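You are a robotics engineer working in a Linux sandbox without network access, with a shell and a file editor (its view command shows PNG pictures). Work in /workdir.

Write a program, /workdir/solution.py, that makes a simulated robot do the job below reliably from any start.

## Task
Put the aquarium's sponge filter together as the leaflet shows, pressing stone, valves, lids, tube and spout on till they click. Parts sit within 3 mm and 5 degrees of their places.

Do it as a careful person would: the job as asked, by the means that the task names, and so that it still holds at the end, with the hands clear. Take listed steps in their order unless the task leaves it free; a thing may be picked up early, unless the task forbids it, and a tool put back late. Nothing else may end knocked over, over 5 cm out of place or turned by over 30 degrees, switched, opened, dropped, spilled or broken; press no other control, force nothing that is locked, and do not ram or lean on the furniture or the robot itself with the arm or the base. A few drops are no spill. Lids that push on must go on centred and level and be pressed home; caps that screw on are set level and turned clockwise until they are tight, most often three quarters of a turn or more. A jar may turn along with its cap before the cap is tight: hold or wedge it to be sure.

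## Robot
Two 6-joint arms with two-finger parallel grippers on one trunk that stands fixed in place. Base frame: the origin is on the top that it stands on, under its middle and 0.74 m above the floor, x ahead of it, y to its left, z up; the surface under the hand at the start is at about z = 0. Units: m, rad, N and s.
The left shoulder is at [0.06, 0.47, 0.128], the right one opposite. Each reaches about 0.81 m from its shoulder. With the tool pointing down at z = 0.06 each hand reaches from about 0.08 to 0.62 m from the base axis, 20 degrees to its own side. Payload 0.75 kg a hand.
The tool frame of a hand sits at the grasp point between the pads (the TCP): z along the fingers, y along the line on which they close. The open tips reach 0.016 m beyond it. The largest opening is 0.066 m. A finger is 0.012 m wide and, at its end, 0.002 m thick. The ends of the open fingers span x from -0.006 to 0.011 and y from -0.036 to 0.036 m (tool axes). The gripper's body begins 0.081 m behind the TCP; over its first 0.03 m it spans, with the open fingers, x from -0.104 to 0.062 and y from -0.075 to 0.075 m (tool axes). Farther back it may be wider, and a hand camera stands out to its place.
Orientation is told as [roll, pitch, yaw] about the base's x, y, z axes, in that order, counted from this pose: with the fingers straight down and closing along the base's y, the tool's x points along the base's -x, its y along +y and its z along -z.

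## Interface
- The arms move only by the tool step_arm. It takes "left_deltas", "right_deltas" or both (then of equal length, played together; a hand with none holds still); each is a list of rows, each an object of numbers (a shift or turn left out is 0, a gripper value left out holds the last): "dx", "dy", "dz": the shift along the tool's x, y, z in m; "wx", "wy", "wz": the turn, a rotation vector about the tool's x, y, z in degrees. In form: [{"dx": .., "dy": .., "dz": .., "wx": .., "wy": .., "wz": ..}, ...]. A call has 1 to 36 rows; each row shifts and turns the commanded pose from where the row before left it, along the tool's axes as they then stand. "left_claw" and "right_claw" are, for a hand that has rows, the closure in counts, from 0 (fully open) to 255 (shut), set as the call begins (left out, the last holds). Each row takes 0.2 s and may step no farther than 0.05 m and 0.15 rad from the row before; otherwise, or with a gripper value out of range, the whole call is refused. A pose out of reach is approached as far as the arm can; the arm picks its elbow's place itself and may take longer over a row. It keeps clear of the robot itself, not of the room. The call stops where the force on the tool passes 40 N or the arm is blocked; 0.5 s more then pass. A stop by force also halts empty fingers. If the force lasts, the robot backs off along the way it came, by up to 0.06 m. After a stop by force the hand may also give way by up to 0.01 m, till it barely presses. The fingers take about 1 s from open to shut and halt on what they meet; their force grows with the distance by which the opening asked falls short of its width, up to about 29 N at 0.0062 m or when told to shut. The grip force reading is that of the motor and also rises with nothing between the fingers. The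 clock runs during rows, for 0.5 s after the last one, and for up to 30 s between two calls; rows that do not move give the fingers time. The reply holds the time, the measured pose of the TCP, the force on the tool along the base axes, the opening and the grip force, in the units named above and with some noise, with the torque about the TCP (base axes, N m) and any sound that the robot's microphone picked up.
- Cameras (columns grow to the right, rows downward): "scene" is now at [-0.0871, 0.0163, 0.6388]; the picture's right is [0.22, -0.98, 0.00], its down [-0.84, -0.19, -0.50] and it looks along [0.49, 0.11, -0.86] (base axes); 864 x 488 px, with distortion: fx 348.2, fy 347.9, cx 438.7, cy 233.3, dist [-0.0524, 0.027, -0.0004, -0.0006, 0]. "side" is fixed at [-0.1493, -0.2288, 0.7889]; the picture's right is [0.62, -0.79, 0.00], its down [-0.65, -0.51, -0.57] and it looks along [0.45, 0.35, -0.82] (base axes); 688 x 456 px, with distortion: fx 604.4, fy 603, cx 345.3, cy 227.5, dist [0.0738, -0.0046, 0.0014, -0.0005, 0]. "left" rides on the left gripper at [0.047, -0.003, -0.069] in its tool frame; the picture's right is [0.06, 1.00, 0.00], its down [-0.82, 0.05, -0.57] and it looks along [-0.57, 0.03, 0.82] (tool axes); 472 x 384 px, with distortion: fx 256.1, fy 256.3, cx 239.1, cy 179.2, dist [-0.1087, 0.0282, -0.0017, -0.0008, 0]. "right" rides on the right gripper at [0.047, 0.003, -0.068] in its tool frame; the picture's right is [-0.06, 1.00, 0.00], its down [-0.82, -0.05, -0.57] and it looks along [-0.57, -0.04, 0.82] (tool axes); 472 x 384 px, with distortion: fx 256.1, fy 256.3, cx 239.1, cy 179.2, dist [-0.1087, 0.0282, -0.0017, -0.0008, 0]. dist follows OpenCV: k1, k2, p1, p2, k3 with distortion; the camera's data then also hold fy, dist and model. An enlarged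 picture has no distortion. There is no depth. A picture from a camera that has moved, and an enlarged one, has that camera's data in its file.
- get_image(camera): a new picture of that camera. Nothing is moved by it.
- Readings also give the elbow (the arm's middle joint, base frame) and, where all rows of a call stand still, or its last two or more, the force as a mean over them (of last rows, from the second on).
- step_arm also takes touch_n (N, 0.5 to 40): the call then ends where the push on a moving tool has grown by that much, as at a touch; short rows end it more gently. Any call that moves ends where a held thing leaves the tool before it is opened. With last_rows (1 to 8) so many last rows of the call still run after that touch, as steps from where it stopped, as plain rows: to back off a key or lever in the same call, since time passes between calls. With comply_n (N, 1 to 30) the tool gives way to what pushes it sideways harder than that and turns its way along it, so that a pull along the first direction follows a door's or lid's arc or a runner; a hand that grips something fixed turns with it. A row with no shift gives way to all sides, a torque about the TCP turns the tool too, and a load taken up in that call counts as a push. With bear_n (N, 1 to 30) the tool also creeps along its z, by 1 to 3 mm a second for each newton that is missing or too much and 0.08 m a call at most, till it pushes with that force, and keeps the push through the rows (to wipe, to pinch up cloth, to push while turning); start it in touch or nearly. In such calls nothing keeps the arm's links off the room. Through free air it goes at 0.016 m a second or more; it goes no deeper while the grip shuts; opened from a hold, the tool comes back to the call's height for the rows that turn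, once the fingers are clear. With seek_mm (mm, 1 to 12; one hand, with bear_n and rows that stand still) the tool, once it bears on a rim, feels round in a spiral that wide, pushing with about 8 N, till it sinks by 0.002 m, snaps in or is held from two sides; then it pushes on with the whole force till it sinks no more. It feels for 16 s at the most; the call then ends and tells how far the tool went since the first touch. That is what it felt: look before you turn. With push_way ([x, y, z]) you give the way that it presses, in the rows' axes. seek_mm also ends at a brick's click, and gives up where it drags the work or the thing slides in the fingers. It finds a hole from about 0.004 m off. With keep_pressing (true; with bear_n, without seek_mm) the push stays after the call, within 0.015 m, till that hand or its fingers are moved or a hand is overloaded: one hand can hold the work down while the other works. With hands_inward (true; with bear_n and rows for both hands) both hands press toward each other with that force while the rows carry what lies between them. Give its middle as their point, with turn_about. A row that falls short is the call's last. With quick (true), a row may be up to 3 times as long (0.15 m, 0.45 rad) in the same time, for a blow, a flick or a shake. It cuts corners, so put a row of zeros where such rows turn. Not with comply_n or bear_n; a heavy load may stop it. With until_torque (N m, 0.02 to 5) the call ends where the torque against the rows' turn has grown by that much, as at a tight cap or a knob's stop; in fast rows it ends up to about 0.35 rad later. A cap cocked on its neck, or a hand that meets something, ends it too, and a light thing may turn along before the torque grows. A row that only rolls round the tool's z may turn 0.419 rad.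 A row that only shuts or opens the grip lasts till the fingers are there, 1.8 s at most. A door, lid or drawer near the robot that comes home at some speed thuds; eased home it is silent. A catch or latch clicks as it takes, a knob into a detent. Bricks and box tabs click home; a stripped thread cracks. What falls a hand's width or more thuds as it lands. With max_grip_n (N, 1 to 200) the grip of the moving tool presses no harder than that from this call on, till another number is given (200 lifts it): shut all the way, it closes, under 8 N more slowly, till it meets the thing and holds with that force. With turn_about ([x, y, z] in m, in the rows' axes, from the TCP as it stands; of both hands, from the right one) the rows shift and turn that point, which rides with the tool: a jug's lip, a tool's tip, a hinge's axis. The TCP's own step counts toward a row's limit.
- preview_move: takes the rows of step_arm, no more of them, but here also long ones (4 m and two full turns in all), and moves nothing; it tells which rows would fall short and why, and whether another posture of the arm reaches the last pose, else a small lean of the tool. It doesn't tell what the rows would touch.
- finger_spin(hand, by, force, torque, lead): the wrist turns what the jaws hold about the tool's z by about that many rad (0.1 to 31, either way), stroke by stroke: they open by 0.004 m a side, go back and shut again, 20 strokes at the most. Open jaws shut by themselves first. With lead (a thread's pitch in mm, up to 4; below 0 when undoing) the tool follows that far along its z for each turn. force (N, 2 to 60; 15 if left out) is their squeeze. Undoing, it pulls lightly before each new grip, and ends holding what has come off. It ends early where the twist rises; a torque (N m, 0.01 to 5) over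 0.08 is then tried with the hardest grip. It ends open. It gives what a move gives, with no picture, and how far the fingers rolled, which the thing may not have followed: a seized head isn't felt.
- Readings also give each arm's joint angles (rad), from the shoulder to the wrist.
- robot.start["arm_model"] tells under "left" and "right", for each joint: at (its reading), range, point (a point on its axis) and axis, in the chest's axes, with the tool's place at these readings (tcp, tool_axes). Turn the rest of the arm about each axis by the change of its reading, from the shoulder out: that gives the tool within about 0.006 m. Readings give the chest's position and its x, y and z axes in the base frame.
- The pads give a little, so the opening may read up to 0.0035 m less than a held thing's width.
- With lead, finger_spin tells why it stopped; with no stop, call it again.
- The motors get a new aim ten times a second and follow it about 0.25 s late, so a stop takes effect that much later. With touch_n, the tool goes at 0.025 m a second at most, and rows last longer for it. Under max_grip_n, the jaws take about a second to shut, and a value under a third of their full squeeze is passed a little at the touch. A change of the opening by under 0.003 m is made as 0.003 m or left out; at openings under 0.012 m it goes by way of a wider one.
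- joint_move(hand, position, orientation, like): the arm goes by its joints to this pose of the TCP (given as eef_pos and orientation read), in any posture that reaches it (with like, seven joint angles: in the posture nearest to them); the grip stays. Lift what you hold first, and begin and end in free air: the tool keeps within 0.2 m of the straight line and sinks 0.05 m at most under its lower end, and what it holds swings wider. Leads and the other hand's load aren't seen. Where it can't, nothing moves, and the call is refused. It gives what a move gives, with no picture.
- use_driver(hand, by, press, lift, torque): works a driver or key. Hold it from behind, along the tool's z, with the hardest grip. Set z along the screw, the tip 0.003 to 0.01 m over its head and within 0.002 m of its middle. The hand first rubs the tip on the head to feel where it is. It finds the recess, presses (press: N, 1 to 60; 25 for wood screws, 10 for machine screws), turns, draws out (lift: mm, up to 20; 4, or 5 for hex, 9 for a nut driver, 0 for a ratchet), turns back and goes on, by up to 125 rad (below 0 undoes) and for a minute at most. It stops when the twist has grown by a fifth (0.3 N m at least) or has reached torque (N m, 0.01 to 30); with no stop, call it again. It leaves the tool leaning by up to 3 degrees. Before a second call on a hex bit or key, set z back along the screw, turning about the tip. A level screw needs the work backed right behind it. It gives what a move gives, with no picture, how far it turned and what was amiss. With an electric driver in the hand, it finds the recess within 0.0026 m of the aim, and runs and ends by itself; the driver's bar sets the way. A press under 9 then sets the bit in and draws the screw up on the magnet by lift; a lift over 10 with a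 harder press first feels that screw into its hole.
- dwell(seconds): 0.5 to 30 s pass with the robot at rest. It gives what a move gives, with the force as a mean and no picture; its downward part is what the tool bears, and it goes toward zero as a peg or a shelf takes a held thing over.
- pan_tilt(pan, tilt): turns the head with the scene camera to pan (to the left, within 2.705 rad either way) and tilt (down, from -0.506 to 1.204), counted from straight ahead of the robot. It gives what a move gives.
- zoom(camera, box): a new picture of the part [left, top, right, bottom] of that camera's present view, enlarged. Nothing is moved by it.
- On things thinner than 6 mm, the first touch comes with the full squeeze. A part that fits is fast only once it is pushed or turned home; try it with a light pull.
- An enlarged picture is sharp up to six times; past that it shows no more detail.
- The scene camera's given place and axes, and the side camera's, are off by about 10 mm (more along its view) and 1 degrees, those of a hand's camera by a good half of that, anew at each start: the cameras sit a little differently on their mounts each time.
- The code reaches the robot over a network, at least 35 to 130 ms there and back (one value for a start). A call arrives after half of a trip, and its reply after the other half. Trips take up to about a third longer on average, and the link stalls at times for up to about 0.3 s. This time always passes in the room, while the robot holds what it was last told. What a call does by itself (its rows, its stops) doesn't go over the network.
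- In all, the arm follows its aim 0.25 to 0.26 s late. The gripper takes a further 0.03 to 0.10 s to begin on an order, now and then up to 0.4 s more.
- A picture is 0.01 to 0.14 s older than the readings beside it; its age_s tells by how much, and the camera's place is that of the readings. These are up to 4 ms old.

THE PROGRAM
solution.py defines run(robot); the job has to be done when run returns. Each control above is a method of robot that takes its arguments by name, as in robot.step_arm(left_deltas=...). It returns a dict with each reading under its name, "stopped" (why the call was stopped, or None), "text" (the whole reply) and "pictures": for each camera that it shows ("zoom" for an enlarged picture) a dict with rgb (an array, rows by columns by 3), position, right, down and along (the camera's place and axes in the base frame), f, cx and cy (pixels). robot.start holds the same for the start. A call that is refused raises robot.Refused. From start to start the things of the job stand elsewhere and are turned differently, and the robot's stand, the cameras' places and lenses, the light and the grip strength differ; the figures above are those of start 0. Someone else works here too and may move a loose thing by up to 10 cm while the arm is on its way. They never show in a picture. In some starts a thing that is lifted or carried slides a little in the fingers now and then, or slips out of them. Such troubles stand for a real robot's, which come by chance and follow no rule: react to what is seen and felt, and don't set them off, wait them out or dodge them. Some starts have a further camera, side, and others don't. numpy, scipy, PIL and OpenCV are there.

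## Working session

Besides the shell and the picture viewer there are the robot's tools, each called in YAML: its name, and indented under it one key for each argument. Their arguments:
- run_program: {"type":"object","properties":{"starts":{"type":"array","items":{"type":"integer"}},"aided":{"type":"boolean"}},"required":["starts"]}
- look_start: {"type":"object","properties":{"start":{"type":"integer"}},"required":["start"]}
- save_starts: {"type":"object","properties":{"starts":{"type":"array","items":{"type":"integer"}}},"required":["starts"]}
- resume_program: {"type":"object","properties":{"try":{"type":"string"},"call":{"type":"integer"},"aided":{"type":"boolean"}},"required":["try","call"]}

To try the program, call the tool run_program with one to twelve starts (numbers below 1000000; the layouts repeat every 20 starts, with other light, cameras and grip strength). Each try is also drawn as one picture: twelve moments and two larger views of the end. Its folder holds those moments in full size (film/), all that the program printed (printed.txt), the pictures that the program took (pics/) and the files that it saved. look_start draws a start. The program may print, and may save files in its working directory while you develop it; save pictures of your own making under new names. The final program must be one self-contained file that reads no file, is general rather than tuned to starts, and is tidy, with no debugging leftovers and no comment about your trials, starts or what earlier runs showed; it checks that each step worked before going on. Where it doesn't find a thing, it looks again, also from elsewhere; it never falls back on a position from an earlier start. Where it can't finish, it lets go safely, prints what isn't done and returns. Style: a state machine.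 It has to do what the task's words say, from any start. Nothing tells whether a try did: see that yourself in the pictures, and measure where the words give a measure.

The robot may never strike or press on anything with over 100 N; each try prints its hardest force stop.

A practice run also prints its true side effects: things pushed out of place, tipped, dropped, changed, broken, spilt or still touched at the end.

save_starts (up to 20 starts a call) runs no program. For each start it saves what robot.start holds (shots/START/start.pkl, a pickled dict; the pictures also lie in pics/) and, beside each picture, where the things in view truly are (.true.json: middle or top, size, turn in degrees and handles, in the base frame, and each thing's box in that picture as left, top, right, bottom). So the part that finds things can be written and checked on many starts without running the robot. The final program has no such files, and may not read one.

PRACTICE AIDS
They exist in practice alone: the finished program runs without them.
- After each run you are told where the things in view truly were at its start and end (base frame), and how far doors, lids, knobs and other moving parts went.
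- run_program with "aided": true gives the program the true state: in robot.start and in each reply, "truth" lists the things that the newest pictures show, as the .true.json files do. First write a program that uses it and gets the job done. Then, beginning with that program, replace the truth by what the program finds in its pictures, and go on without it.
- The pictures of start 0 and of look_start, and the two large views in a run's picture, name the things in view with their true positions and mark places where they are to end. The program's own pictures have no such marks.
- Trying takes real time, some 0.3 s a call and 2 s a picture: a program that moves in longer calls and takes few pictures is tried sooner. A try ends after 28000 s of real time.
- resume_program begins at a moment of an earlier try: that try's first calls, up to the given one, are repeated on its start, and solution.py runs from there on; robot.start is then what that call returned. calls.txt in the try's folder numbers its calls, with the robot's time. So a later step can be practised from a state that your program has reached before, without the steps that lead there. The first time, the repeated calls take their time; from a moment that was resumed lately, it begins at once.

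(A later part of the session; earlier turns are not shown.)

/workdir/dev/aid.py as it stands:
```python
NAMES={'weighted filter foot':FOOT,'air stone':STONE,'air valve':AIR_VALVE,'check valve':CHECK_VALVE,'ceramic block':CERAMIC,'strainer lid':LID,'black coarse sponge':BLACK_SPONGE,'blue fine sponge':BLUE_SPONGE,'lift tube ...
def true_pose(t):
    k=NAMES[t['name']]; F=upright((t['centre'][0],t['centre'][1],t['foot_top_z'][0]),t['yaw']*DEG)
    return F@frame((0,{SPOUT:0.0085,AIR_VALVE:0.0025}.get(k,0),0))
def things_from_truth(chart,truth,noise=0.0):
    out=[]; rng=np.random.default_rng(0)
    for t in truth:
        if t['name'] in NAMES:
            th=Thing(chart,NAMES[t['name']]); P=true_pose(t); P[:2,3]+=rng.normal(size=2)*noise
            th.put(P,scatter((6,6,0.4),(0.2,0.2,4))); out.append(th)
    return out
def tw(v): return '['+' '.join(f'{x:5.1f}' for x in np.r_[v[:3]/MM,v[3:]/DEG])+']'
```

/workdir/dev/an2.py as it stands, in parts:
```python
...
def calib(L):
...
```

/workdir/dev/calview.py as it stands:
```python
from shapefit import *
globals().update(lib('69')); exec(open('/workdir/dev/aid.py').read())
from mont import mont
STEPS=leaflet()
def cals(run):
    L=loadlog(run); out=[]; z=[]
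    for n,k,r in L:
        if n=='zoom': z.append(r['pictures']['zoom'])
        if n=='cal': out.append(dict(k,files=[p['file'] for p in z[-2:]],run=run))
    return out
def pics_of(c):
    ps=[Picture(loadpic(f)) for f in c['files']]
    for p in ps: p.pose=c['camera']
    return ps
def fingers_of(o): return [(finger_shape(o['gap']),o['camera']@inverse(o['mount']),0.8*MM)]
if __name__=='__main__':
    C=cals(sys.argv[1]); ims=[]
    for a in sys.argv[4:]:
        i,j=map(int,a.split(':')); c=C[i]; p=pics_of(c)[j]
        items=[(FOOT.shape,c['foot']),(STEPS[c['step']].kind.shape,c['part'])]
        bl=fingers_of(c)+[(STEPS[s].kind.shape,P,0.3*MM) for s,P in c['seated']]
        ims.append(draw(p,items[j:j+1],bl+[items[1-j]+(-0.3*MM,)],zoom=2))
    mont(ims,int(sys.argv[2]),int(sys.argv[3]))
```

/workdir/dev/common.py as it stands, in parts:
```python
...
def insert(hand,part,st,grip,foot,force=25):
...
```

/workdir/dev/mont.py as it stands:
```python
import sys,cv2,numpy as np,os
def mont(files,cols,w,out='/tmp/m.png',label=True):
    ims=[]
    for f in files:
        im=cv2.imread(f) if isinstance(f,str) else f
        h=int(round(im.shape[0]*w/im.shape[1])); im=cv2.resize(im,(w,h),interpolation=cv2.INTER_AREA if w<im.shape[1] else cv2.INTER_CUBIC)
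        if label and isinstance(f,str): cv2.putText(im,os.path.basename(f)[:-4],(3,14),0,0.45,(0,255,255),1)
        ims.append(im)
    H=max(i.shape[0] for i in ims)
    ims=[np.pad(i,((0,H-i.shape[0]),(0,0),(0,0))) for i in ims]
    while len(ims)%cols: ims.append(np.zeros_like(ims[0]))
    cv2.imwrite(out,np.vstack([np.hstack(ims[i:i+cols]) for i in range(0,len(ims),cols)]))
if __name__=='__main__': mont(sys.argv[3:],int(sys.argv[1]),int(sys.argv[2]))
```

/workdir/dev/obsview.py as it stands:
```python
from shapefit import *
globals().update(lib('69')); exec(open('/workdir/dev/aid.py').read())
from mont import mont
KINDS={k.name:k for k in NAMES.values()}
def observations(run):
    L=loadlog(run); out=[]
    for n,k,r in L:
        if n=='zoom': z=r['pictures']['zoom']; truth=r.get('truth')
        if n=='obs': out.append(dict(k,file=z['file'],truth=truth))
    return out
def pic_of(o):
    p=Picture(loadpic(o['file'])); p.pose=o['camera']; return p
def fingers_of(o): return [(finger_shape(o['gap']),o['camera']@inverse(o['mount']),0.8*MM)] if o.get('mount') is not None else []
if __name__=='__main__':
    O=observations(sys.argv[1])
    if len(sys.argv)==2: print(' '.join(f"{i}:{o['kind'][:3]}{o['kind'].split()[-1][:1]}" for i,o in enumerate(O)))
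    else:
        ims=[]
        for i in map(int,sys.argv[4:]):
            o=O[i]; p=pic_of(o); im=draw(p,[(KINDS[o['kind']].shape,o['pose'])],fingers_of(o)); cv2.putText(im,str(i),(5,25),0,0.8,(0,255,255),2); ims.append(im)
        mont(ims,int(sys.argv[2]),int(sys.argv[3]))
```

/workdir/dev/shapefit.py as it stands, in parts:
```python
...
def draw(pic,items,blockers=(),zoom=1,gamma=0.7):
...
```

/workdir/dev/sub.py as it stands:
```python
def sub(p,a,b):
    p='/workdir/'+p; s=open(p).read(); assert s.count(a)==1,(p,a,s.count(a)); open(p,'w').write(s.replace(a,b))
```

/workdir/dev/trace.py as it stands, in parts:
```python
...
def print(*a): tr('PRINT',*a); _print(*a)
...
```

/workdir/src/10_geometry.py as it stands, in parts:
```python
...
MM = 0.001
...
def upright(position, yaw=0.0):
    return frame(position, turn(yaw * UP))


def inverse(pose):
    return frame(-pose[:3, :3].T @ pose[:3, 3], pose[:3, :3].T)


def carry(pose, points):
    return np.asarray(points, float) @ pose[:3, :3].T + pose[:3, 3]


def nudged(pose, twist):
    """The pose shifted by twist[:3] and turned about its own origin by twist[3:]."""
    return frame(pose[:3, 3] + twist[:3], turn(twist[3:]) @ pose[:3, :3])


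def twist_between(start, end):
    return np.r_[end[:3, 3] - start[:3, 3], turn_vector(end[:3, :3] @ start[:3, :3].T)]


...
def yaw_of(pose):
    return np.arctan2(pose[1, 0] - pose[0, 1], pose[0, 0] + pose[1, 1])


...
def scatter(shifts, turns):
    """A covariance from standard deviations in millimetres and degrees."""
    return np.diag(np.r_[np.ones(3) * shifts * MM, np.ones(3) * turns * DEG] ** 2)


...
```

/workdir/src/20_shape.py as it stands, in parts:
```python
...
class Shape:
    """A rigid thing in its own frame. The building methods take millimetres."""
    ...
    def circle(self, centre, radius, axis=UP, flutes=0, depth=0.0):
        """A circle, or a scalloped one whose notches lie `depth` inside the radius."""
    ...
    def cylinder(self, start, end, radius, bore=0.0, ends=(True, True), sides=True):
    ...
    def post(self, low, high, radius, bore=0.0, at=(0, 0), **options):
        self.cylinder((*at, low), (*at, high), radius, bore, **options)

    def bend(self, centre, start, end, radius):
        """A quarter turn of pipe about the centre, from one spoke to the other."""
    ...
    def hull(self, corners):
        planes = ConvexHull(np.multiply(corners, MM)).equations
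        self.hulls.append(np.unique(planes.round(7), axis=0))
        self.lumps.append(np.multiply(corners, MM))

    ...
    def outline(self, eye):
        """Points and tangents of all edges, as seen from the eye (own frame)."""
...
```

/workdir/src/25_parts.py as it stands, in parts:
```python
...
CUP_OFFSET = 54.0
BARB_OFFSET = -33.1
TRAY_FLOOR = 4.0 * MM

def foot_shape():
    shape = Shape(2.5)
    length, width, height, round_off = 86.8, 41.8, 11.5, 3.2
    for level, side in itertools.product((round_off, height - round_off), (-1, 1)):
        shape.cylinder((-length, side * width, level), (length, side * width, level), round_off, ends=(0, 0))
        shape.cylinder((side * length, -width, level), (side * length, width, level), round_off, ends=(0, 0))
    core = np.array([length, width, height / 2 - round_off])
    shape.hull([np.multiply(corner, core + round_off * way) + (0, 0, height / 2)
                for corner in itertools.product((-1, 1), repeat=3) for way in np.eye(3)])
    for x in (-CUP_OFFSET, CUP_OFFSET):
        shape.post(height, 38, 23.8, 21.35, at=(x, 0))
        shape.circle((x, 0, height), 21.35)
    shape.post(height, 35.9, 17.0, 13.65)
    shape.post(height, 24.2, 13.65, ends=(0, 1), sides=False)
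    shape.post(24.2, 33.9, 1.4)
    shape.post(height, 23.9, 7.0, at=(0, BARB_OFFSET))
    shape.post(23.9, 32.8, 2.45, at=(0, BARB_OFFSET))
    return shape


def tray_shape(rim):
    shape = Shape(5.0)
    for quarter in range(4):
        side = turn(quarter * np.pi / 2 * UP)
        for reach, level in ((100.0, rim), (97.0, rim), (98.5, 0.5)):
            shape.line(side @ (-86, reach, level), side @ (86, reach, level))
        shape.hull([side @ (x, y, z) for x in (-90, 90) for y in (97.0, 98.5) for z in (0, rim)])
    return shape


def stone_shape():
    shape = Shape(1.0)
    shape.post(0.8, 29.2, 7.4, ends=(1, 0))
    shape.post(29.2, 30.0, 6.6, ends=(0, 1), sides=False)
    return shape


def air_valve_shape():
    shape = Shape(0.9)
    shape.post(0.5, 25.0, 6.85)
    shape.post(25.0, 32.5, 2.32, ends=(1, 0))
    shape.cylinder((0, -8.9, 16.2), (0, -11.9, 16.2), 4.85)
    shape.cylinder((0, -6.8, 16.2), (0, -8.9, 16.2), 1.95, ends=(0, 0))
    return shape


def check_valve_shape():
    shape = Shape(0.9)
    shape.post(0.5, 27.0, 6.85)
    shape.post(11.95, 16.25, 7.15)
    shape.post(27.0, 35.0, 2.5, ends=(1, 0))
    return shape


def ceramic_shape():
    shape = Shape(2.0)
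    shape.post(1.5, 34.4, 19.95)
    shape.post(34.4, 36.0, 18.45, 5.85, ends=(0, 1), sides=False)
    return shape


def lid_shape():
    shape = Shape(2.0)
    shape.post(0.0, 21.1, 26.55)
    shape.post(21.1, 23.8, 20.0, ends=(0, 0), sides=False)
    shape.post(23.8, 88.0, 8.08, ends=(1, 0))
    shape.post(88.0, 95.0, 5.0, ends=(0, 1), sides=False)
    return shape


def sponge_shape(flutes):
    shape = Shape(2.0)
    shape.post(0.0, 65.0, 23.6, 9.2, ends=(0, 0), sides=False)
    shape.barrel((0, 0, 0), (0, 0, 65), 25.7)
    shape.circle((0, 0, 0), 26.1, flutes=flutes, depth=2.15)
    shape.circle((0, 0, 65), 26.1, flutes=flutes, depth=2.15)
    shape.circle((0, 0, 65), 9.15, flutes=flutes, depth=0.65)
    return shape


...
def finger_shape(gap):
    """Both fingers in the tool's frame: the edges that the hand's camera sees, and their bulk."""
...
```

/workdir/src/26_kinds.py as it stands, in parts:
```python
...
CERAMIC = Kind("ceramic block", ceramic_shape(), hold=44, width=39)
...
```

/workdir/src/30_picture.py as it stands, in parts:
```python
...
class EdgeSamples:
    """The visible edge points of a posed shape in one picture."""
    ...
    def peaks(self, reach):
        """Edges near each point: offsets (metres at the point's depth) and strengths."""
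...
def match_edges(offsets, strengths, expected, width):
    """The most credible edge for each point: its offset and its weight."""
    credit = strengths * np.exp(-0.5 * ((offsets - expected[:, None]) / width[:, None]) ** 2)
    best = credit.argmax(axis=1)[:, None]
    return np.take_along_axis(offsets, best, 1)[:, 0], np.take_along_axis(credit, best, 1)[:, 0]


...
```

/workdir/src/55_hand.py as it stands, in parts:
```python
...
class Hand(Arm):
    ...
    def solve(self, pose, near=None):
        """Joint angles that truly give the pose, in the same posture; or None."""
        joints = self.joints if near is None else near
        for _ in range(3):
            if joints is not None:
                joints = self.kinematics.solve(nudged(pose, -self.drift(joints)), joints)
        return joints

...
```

View /tmp/m.png

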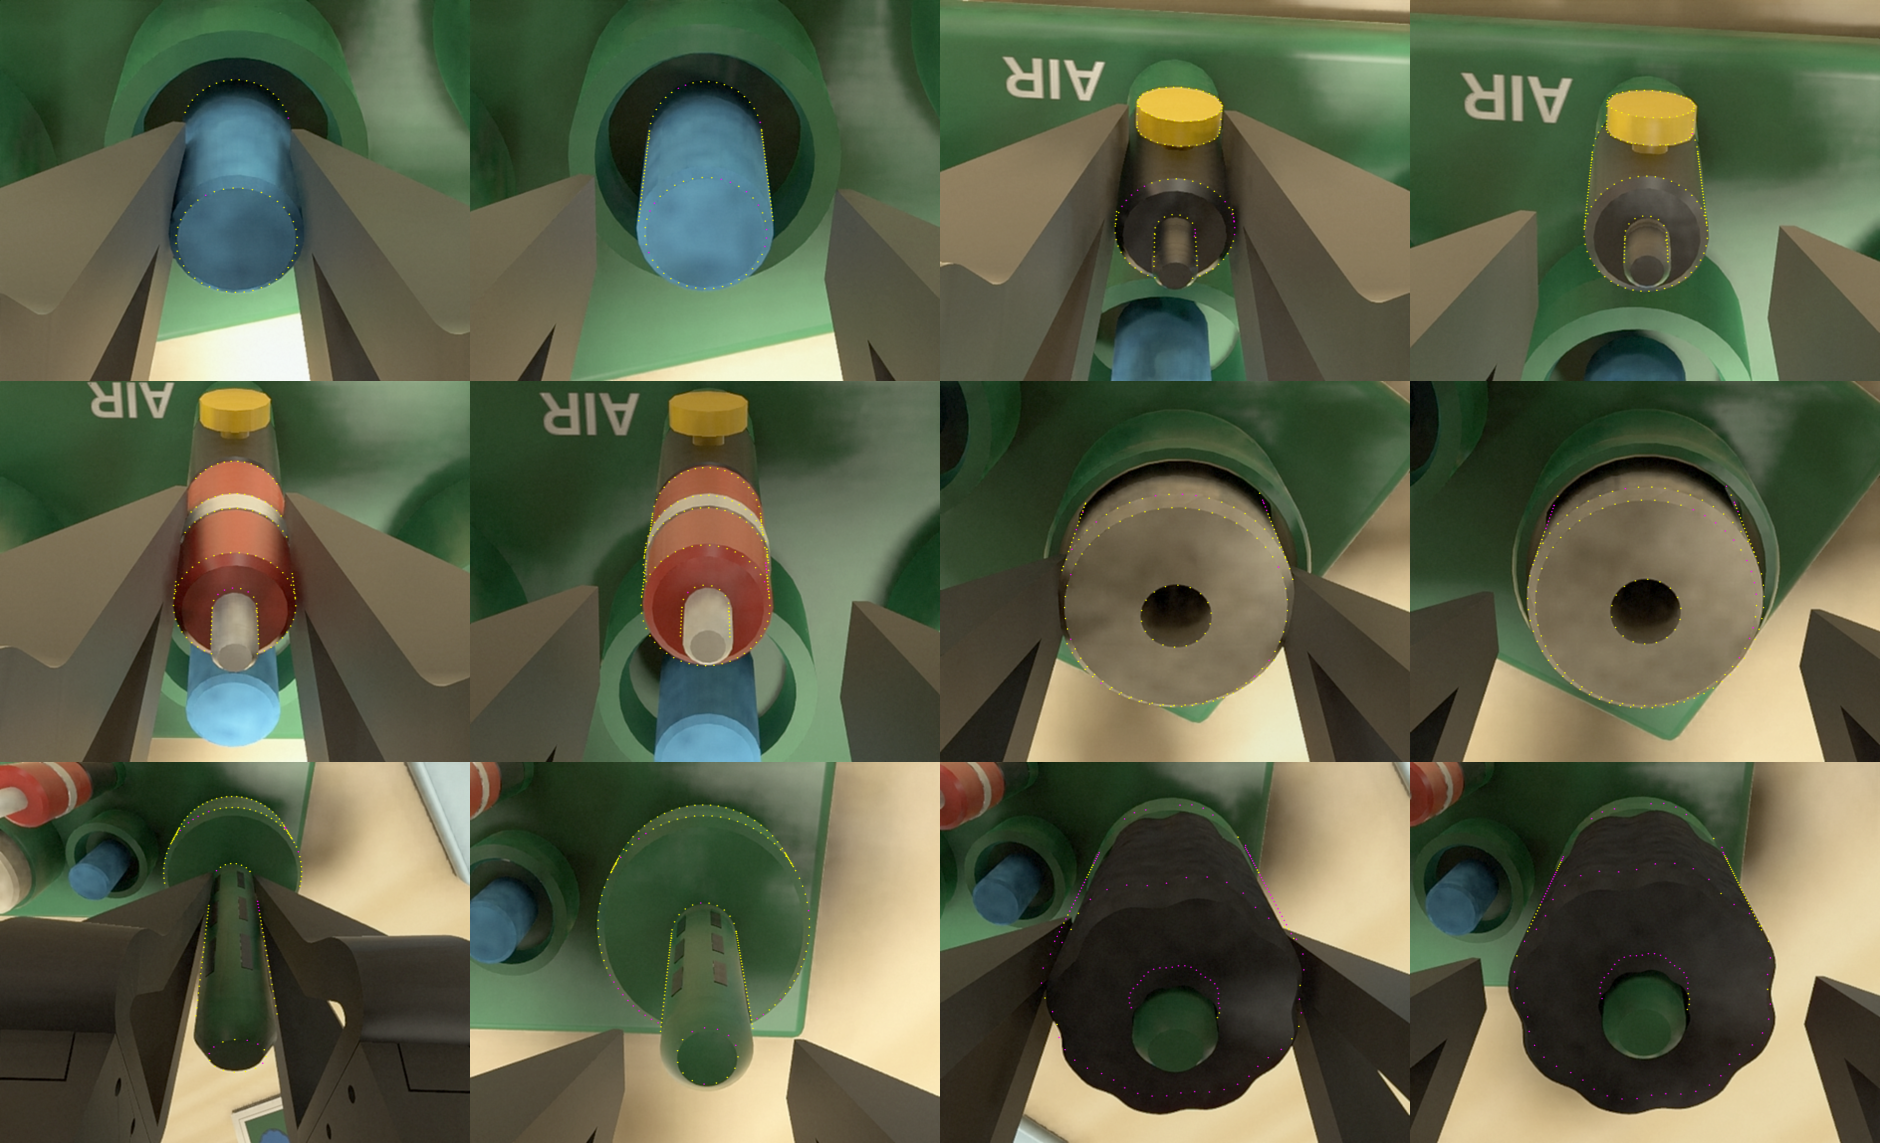

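```bash
cd /workdir/dev; cat > models.py <<'E'
"parametrised twins of the shapes, for calibration"
def m_foot(L=86.8,W=41.8,h=12.0,b=2.0,rr=3.0,co=23.8,ci=21.35,ct=38.0,cf=12.0,so=17.0,si=13.65,st=36.0,sf=24.0,nr=1.4,nt=34.0,pr=7.0,pt=24.0,br=2.45,bt=32.0,by=-33.0,pad=2.0):
    s=Shape(2.5)
    for level,side in itertools.product((b+rr,h-rr),(-1,1)):
        s.cylinder((-L,side*W,level),(L,side*W,level),rr,ends=(0,0)); s.cylinder((side*L,-W,level),(side*L,W,level),rr,ends=(0,0))
    core=np.array([L,W,(h-b)/2-rr])
    s.hull([np.multiply(c,core+rr*way)+(0,0,(h+b)/2) for c in itertools.product((-1,1),repeat=3) for way in np.eye(3)])
    for x in (-54,54):
        s.post(h,ct,co,ci,at=(x,0)); s.circle((x,0,cf),ci)
    s.post(h,st,so,si); s.post(h,sf,si,ends=(0,1),sides=False); s.post(sf,nt,nr)
    s.post(h,pt,pr,at=(0,by)); s.post(pt,bt,br,at=(0,by),ends=(1,0))
    return s
def m_stone(r=7.4,z0=0.8,z1=29.2,rt=6.6,h=30.0):
    s=Shape(1.0); s.post(z0,z1,r,ends=(1,0)); s.post(z1,h,rt,ends=(0,1),sides=False); return s
def m_air(r=6.85,z0=0.5,z1=25.0,rs=5.8,z2=26.0,br=2.32,z3=32.5,rt=1.7,h=34.0,kr=4.85,k0=8.9,k1=11.9,kz=16.2):
    s=Shape(0.9); s.post(z0,z1,r); s.post(z1,z2,rs,ends=(0,1),sides=False); s.post(z2,z3,br,ends=(1,0)); s.post(z3,h,rt,ends=(0,1),sides=False)
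    s.cylinder((0,-k0,kz),(0,-k1,kz),kr); s.cylinder((0,-6.8,kz),(0,-k0,kz),1.95,ends=(0,0)); return s
def m_check(r=6.85,z0=0.5,z1=27.0,rs=5.8,z2=28.0,br=2.5,z3=35.0,rt=1.8,h=37.0,wr=7.15,w0=11.95,w1=16.25):
    s=Shape(0.9); s.post(z0,z1,r); s.post(w0,w1,wr); s.post(z1,z2,rs,ends=(0,1),sides=False); s.post(z2,z3,br,ends=(1,0)); s.post(z3,h,rt,ends=(0,1),sides=False); return s
def m_ceramic(r=19.95,z0=1.5,z1=34.4,rt=18.45,h=36.0,bore=5.85):
    s=Shape(2.0); s.post(z0,z1,r); s.post(z1,h,rt,bore,ends=(0,1),sides=False); return s
def m_lid(r=26.55,z0=0.0,z1=21.1,z2=23.8,sr=8.08,z3=88.0,rt=5.0,h=95.0):
    s=Shape(2.0); s.post(z0,z1,r); s.post(z1,z2,20.0,ends=(0,0),sides=False); s.post(z2,z3,sr,ends=(1,0)); s.post(z3,h,rt,ends=(0,1),sides=False); return s
def m_tube(r=12.55,z0=0.0,h=140.0,g0=10.3,g1=16.0,gr=12.55):
    s=Shape(2.0); s.post(z0,h,r); s.circle((0,0,g0),gr); s.circle((0,0,g1),gr); return s
def m_spout(cr=15.0,z0=0.0,ct=18.1,r=12.1,z1=25.9,R=9.8,y=31.1):
    s=Shape(1.5); s.post(z0,ct,cr); s.post(ct,z1,r,ends=(1,0))
    s.bend((0,-R,z1),np.array([0,R,0]),np.array([0,0,R]),r); s.cylinder((0,-R,z1+R),(0,-y,z1+R),r,ends=(0,1)); return s
MODELS={'foot':m_foot,'air stone':m_stone,'air valve':m_air,'check valve':m_check,'ceramic block':m_ceramic,'strainer lid':m_lid,'lift tube':m_tube,'spout':m_spout}
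E
cat > calib.py <<'E'
from calview import *
import inspect, scipy.sparse as sp
from obsview import observations, pic_of, KINDS
exec(open('/workdir/dev/models.py').read())
PAR={n:{k:v.default for k,v in inspect.signature(f).parameters.items()} for n,f in MODELS.items()}
P0={n:dict(p) for n,p in PAR.items()}
FIX={('foot','pad')}
TIGHT={'h':0.15,'ct':0.1,'cf':0.3,'pt':0.3,'nt':0.3,'nr':0.2}
def make_views(runs,loose=3):
    V=[]; offs={}
    for run in runs:
        for c in cals(run):
            items=[dict(kind='foot',pose=np.eye(4),key=None)]; bl=[]
            back=inverse(c['foot'])
            for i,P in c['seated']+[(c['step'],c['part'])]:
                st=STEPS[i]; rel=back@P; pose=st.seat@upright((0,0,0),yaw_of(rel))
                if st.kind.name in MODELS and not (c['tag']=='held' and i==c['step'] and st.kind is CERAMIC):
                    offs.setdefault((run,i),dict(pose=pose,prior=pose,spread=scatter(*( ((0.8,0.8,0.02),(0.05,0.05,5)) if st.kind is CERAMIC else ((0.1,0.1,0.05),(0.1,0.1,5))))))
                    items.append(dict(kind=st.kind.name,key=(run,i)))
                else: bl.append((st.kind.shape,rel,1.0*MM))
            cam=back@c['camera']; pics=pics_of(c)
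            V.append(dict(items=items,cam=cam,prior=cam,pics=pics,bl=bl,gap=c['gap'],mount=c['mount'],name=f"{run}:{c['step']}{c['tag'][0]}",spread=scatter(4,1.5)))
        O=[o for o in observations(run) if o['ok'] and o['kind'] in MODELS and (o['state']=='fetch' and not o['held'] or o['kind']=='foot' and o['step']==0 and o['state']=='thread')]
        for o in O[::loose]:
            back=inverse(o['pose']); cam=back@o['camera']
            bl=[(KINDS[k].shape,back@P,0.7*MM) for k,P in o['others'] if np.linalg.norm(P[:3,3]-o['pose'][:3,3])<0.12]
            V.append(dict(items=[dict(kind=o['kind'],pose=np.eye(4),key=None)],cam=cam,prior=cam,pics=[pic_of(o)],bl=bl,gap=o['gap'],mount=o['mount'],name=f"{run}:{o['kind'][:7]}",spread=scatter(5,0.7)))
    return V,offs
def adjust(V,offs,widths,fixed=False):
    names=[] if fixed else [(n,k) for n in PAR for k in PAR[n] if (n,k) not in FIX and any(it['kind']==n for v in V for it in v['items'])]
    keys=list(offs); n=len(names); N=n+6*len(keys)+6*len(V)
    for width in widths:
        SH={m:MODELS[m](**PAR[m]) for m in PAR}; ALT={(m,k):MODELS[m](**{**PAR[m],k:PAR[m][k]+1e-4}) for m,k in names}
        blocks=[]
        for vi,v in enumerate(V):
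            poses=[it['pose'] if it['key'] is None else offs[it['key']]['pose'] for it in v['items']]
            fing=[(finger_shape(v['gap']),v['cam']@inverse(v['mount']),0.8*MM)]
            for pic in v['pics']:
                pic.pose=v['cam']
                for it,pose in zip(v['items'],poses):
                    sh=SH[it['kind']]
                    s=EdgeSamples(sh,pose,pic,fing+v['bl']+[(SH[o['kind']],p,-0.3*MM) for o,p in zip(v['items'],poses) if o is not it])
                    if len(s)<4: continue
                    eye=carry(inverse(pose),pic.eye); P=sh.outline(eye)[0]; cols=[]; vals=[]
                    for j,(m,k) in enumerate(names):
                        if m==it['kind']:
                            Q=ALT[m,k].outline(eye)[0]
                            if len(Q)==len(P): cols.append(j); vals.append(((((Q-P)[s.kept]/1e-4)@pose[:3,:3].T)*s.push).sum(1))
                    if it['key']: b=n+6*keys.index(it['key']); cols+=range(b,b+6); vals+=list(s.jacobian.T)
                    b=n+6*len(keys)+6*vi; cols+=range(b,b+6); vals+=list(-np.c_[s.push,np.cross(s.world-pic.eye,s.push)].T)
                    vals=np.array(vals).T
                    J=sp.csr_matrix((vals.ravel(),np.tile(cols,len(s)),np.arange(len(s)+1)*len(cols)),shape=(len(s),N))
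                    w=np.maximum(width*MM,0.8/s.scale)
                    blocks.append((J,*s.peaks(3*np.median(w)),w,np.full(len(s),list(PAR).index(it['kind']))))
        J=sp.vstack([b[0] for b in blocks]).tocsr(); O,S,W,KI=[np.concatenate([b[i] for b in blocks]) for i in (1,2,3,4)]
        Pm=np.zeros((N,N)); mv=np.zeros(N)
        for j,(m,k) in enumerate(names): Pm[j,j]=1/(TIGHT.get(k,1.0)*0.3)**2; mv[j]=PAR[m][k]-P0[m][k]
        for i,o in enumerate([offs[k] for k in keys]+V):
            sl=slice(n+6*i,n+6*i+6); Pm[sl,sl]=np.linalg.inv(o['spread']); mv[sl]=twist_between(o['prior'],o.get('pose',o.get('cam')))
        step=np.zeros(N)
        for _ in range(6):
            seen,cr=match_edges(O,S,J@step,W); w=J.T.multiply(cr/(2*W)**2).tocsr(); I=(w@J).toarray()+Pm
            step=np.linalg.solve(I,w@seen-Pm@mv)
        for j,(m,k) in enumerate(names): PAR[m][k]+=step[j]
        for i,o in enumerate([offs[k] for k in keys]+V):
            f='pose' if 'pose' in o else 'cam'; o[f]=nudged(o[f],step[n+6*i:n+6*i+6])
        print(width,'support',{list(PAR)[i][:7]:round(float(cr[KI==i].mean()),2) for i in np.unique(KI)},flush=True)
if __name__=='__main__':
    V,offs=make_views(sys.argv[1:]); print(len(V),'views')
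    adjust(V,offs,(1.5,1.0),fixed=True)
    adjust(V,offs,(1.0,0.7,0.5,0.4,0.3,0.25,0.2,0.2))
    for m in PAR: print(m,','.join(f'{k}={v:.2f}' for k,v in PAR[m].items()))
    for k,o in offs.items(): print(k,tw(twist_between(o['prior'],o['pose'])),end='; ' if k[1]%3<2 else '\n')
    for v in V: v['files']=None; v['pics']=[(p.rgb,p.focal,p.centre) for p in v['pics']]; v['bl']=None
    pickle.dump((PAR,V,offs),open('/tmp/calib.pkl','wb'))
E
time python3 calib.py 13_0 14_41 14_0
```

```text
70 views
1.5 support {'foot': 0.83, 'air sto': 0.86, 'air val': 0.86, 'check v': 0.93, 'ceramic': 0.87, 'straine': 0.83}
1.0 support {'foot': 0.84, 'air sto': 0.84, 'air val': 0.84, 'check v': 0.91, 'ceramic': 0.86, 'straine': 0.83}
1.0 support {'foot': 0.84, 'air sto': 0.85, 'air val': 0.85, 'check v': 0.93, 'ceramic': 0.87, 'straine': 0.85}
0.7 support {'foot': 0.82, 'air sto': 0.82, 'air val': 0.83, 'check v': 0.91, 'ceramic': 0.85, 'straine': 0.84}
0.5 support {'foot': 0.78, 'air sto': 0.79, 'air val': 0.8, 'check v': 0.89, 'ceramic': 0.83, 'straine': 0.82}
0.4 support {'foot': 0.76, 'air sto': 0.76, 'air val': 0.77, 'check v': 0.87, 'ceramic': 0.81, 'straine': 0.81}
0.3 support {'foot': 0.72, 'air sto': 0.73, 'air val': 0.74, 'check v': 0.84, 'ceramic': 0.78, 'straine': 0.78}
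0.25 support {'foot': 0.73, 'air sto': 0.72, 'air val': 0.73, 'check v': 0.82, 'ceramic': 0.77, 'straine': 0.76}
0.2 support {'foot': 0.71, 'air sto': 0.71, 'air val': 0.71, 'check v': 0.8, 'ceramic': 0.75, 'straine': 0.75}
0.2 support {'foot': 0.72, 'air sto': 0.71, 'air val': 0.71, 'check v': 0.8, 'ceramic': 0.75, 'straine': 0.75}
foot L=85.77,W=40.78,h=11.96,b=1.26,rr=3.95,co=23.97,ci=21.36,ct=37.96,cf=12.00,so=17.02,si=13.66,st=35.92,sf=23.49,nr=1.41,nt=34.00,pr=6.95,pt=24.01,br=2.45,bt=32.00,by=-33.02,pad=2.00
air stone r=7.52,z0=0.90,z1=29.20,rt=6.59,h=30.09
air valve r=6.94,z0=-0.08,z1=25.54,rs=5.94,z2=26.34,br=2.58,z3=32.50,rt=1.74,h=34.04,kr=5.00,k0=8.93,k1=12.01,kz=16.13
check valve r=7.02,z0=0.49,z1=27.01,rs=5.99,z2=28.13,br=2.56,z3=35.00,rt=1.79,h=37.03,wr=7.30,w0=11.91,w1=16.58
ceramic block r=20.03,z0=1.44,z1=34.31,rt=18.50,h=36.00,bore=5.86
strainer lid r=26.98,z0=-0.07,z1=20.93,z2=23.24,sr=8.03,z3=88.00,rt=5.02,h=94.99
lift tube r=12.55,z0=0.00,h=140.00,g0=10.30,g1=16.00,gr=12.55
spout cr=15.00,z0=0.00,ct=18.10,r=12.10,z1=25.90,R=9.80,y=31.10
('13_0', 0) [  0.0  -0.1   0.0   0.0   0.0  -0.0]; ('13_0', 1) [  0.1  -0.0   0.0   0.1   0.1   1.0]; ('13_0', 2) [  0.1   0.0   0.0   0.0   0.0  -0.0]
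('13_0', 3) [  0.1   0.5  -0.0  -0.0   0.0  -0.0]; ('13_0', 4) [  0.9   0.0   0.0   0.0  -0.0   0.0]; ('13_0', 5) [ -0.1  -0.0  -0.0   0.0  -0.0   0.0]
('14_41', 0) [  0.0   0.0   0.0  -0.1  -0.0   0.0]; ('14_41', 1) [ -0.0   0.1   0.0  -0.0   0.0  -0.1]; ('14_41', 2) [ -0.0   0.1   0.0  -0.0   0.0   0.1]
('14_41', 3) [ -0.5   1.5   0.0   0.0  -0.0   0.0]; ('14_41', 4) [ -1.0   1.0   0.0   0.0  -0.0  -0.0]; ('14_41', 5) [ -0.0   0.0  -0.0  -0.1  -0.0  -0.1]
('14_41', 6) [  0.0   0.0  -0.0  -0.1   0.0  -0.1]; ('14_0', 0) [  0.0  -0.0   0.0   0.0   0.1  -0.0]; ('14_0', 1) [  0.1  -0.0   0.0   0.1   0.1   0.3]; ('14_0', 2) [  0.0   0.0   0.0   0.1  -0.0   0.0]
('14_0', 3) [ -0.2   0.7  -0.0  -0.0   0.0  -0.0]; ('14_0', 4) [ -0.5   0.6  -0.0  -0.0  -0.0   0.0]; ('14_0', 5) [ -0.0  -0.0  -0.0  -0.1  -0.0  -0.0]
real	0m44.434s
user	0m42.976s
sys	0m1.464s
```

```bash
cd /workdir/dev; python3 - <<'E'
from sub import sub
P='src/25_parts.py'
s=open('/workdir/'+P).read()
a=s.index('def foot_shape'); b=s.index('def tray_shape')
s=s[:a]+'''def foot_shape():
    shape = Shape(2.5)
    length, width, low, high, round_off = 85.8, 40.8, 1.25, 12.0, 3.95
    for level, side in itertools.product((low + round_off, high - round_off), (-1, 1)):
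        shape.cylinder((-length, side * width, level), (length, side * width, level), round_off, ends=(0, 0))
        shape.cylinder((side * length, -width, level), (side * length, width, level), round_off, ends=(0, 0))
    core = np.array([length, width, (high - low) / 2 - round_off])
    shape.hull([np.multiply(corner, core + round_off * way) + (0, 0, (high + low) / 2)
                for corner in itertools.product((-1, 1), repeat=3) for way in np.eye(3)])
    for x in (-CUP_OFFSET, CUP_OFFSET):
        shape.post(high, 38, 24, 21.35, at=(x, 0))
        shape.circle((x, 0, high), 21.35)
    shape.post(high, 35.9, 17, 13.65)
    shape.post(high, 23.5, 13.65, ends=(0, 1), sides=False)
    shape.post(23.5, 34, 1.4)
    shape.post(high, 24, 6.95, at=(0, BARB_OFFSET))
    shape.post(24, 32, 2.5, at=(0, BARB_OFFSET), ends=(1, 0))
    return shape


'''+s[b:]
a=s.index('def stone_shape'); b=s.index('def sponge_shape')
s=s[:a]+'''def stone_shape():
    shape = Shape(1.0)
    shape.post(0.9, 29.2, 7.5, ends=(1, 0))
    shape.post(29.2, 30.1, 6.6, ends=(0, 1), sides=False)
    return shape


def air_valve_shape():
    shape = Shape(0.9)
    shape.post(0, 25.5, 6.95)
    shape.post(25.5, 26.3, 5.95, ends=(0, 1), sides=False)
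    shape.post(26.3, 32.5, 2.58, ends=(1, 0))
    shape.post(32.5, 34, 1.75, ends=(0, 1), sides=False)
    shape.cylinder((0, -8.95, 16.1), (0, -12, 16.1), 5)
    shape.cylinder((0, -6.8, 16.1), (0, -8.95, 16.1), 1.95, ends=(0, 0))
    return shape


def check_valve_shape():
    shape = Shape(0.9)
    shape.post(0.5, 27, 7)
    shape.post(11.9, 16.55, 7.3)
    shape.post(27, 28.1, 6, ends=(0, 1), sides=False)
    shape.post(28.1, 35, 2.56, ends=(1, 0))
    shape.post(35, 37, 1.8, ends=(0, 1), sides=False)
    return shape


def ceramic_shape():
    shape = Shape(2.0)
    shape.post(1.45, 34.3, 20)
    shape.post(34.3, 36, 18.5, 5.85, ends=(0, 1), sides=False)
    return shape


def lid_shape():
    shape = Shape(2.0)
    shape.post(0, 20.95, 27)
    shape.post(20.95, 23.2, 20, ends=(0, 0), sides=False)
    shape.post(23.2, 88, 8, ends=(1, 0))
    shape.post(88, 95, 5, ends=(0, 1), sides=False)
    return shape


'''+s[b:]
s=s.replace('BARB_OFFSET = -33.1','BARB_OFFSET = -33.0')
open('/workdir/'+P,'w').write(s)
E
python3 obsview.py 14_41 | tr ' ' '\n' | grep "bl" | tr '\n' ' '; python3 - <<'E'
import sys; sys.path.insert(0,'/workdir/dev')
from obsview import *
O=observations('14_41'); ims=[]
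I=[i for i,o in enumerate(O) if 'sponge' in o['kind']]
for i in (I[1],I[3],I[-2],I[-1]):
    p=pic_of(O[i]); g=0.45 if 'black' in O[i]['kind'] else 0.8
    ims.append(draw(p,[(KINDS[O[i]['kind']].shape,O[i]['pose'])],fingers_of(O[i]),zoom=2,gamma=g))
mont(ims,2,900)
E
```

```text
96:blas 97:blas 98:blas 99:blas 102:blas 105:blas 108:blas 110:blas 111:blus 112:blus 113:blus 
```

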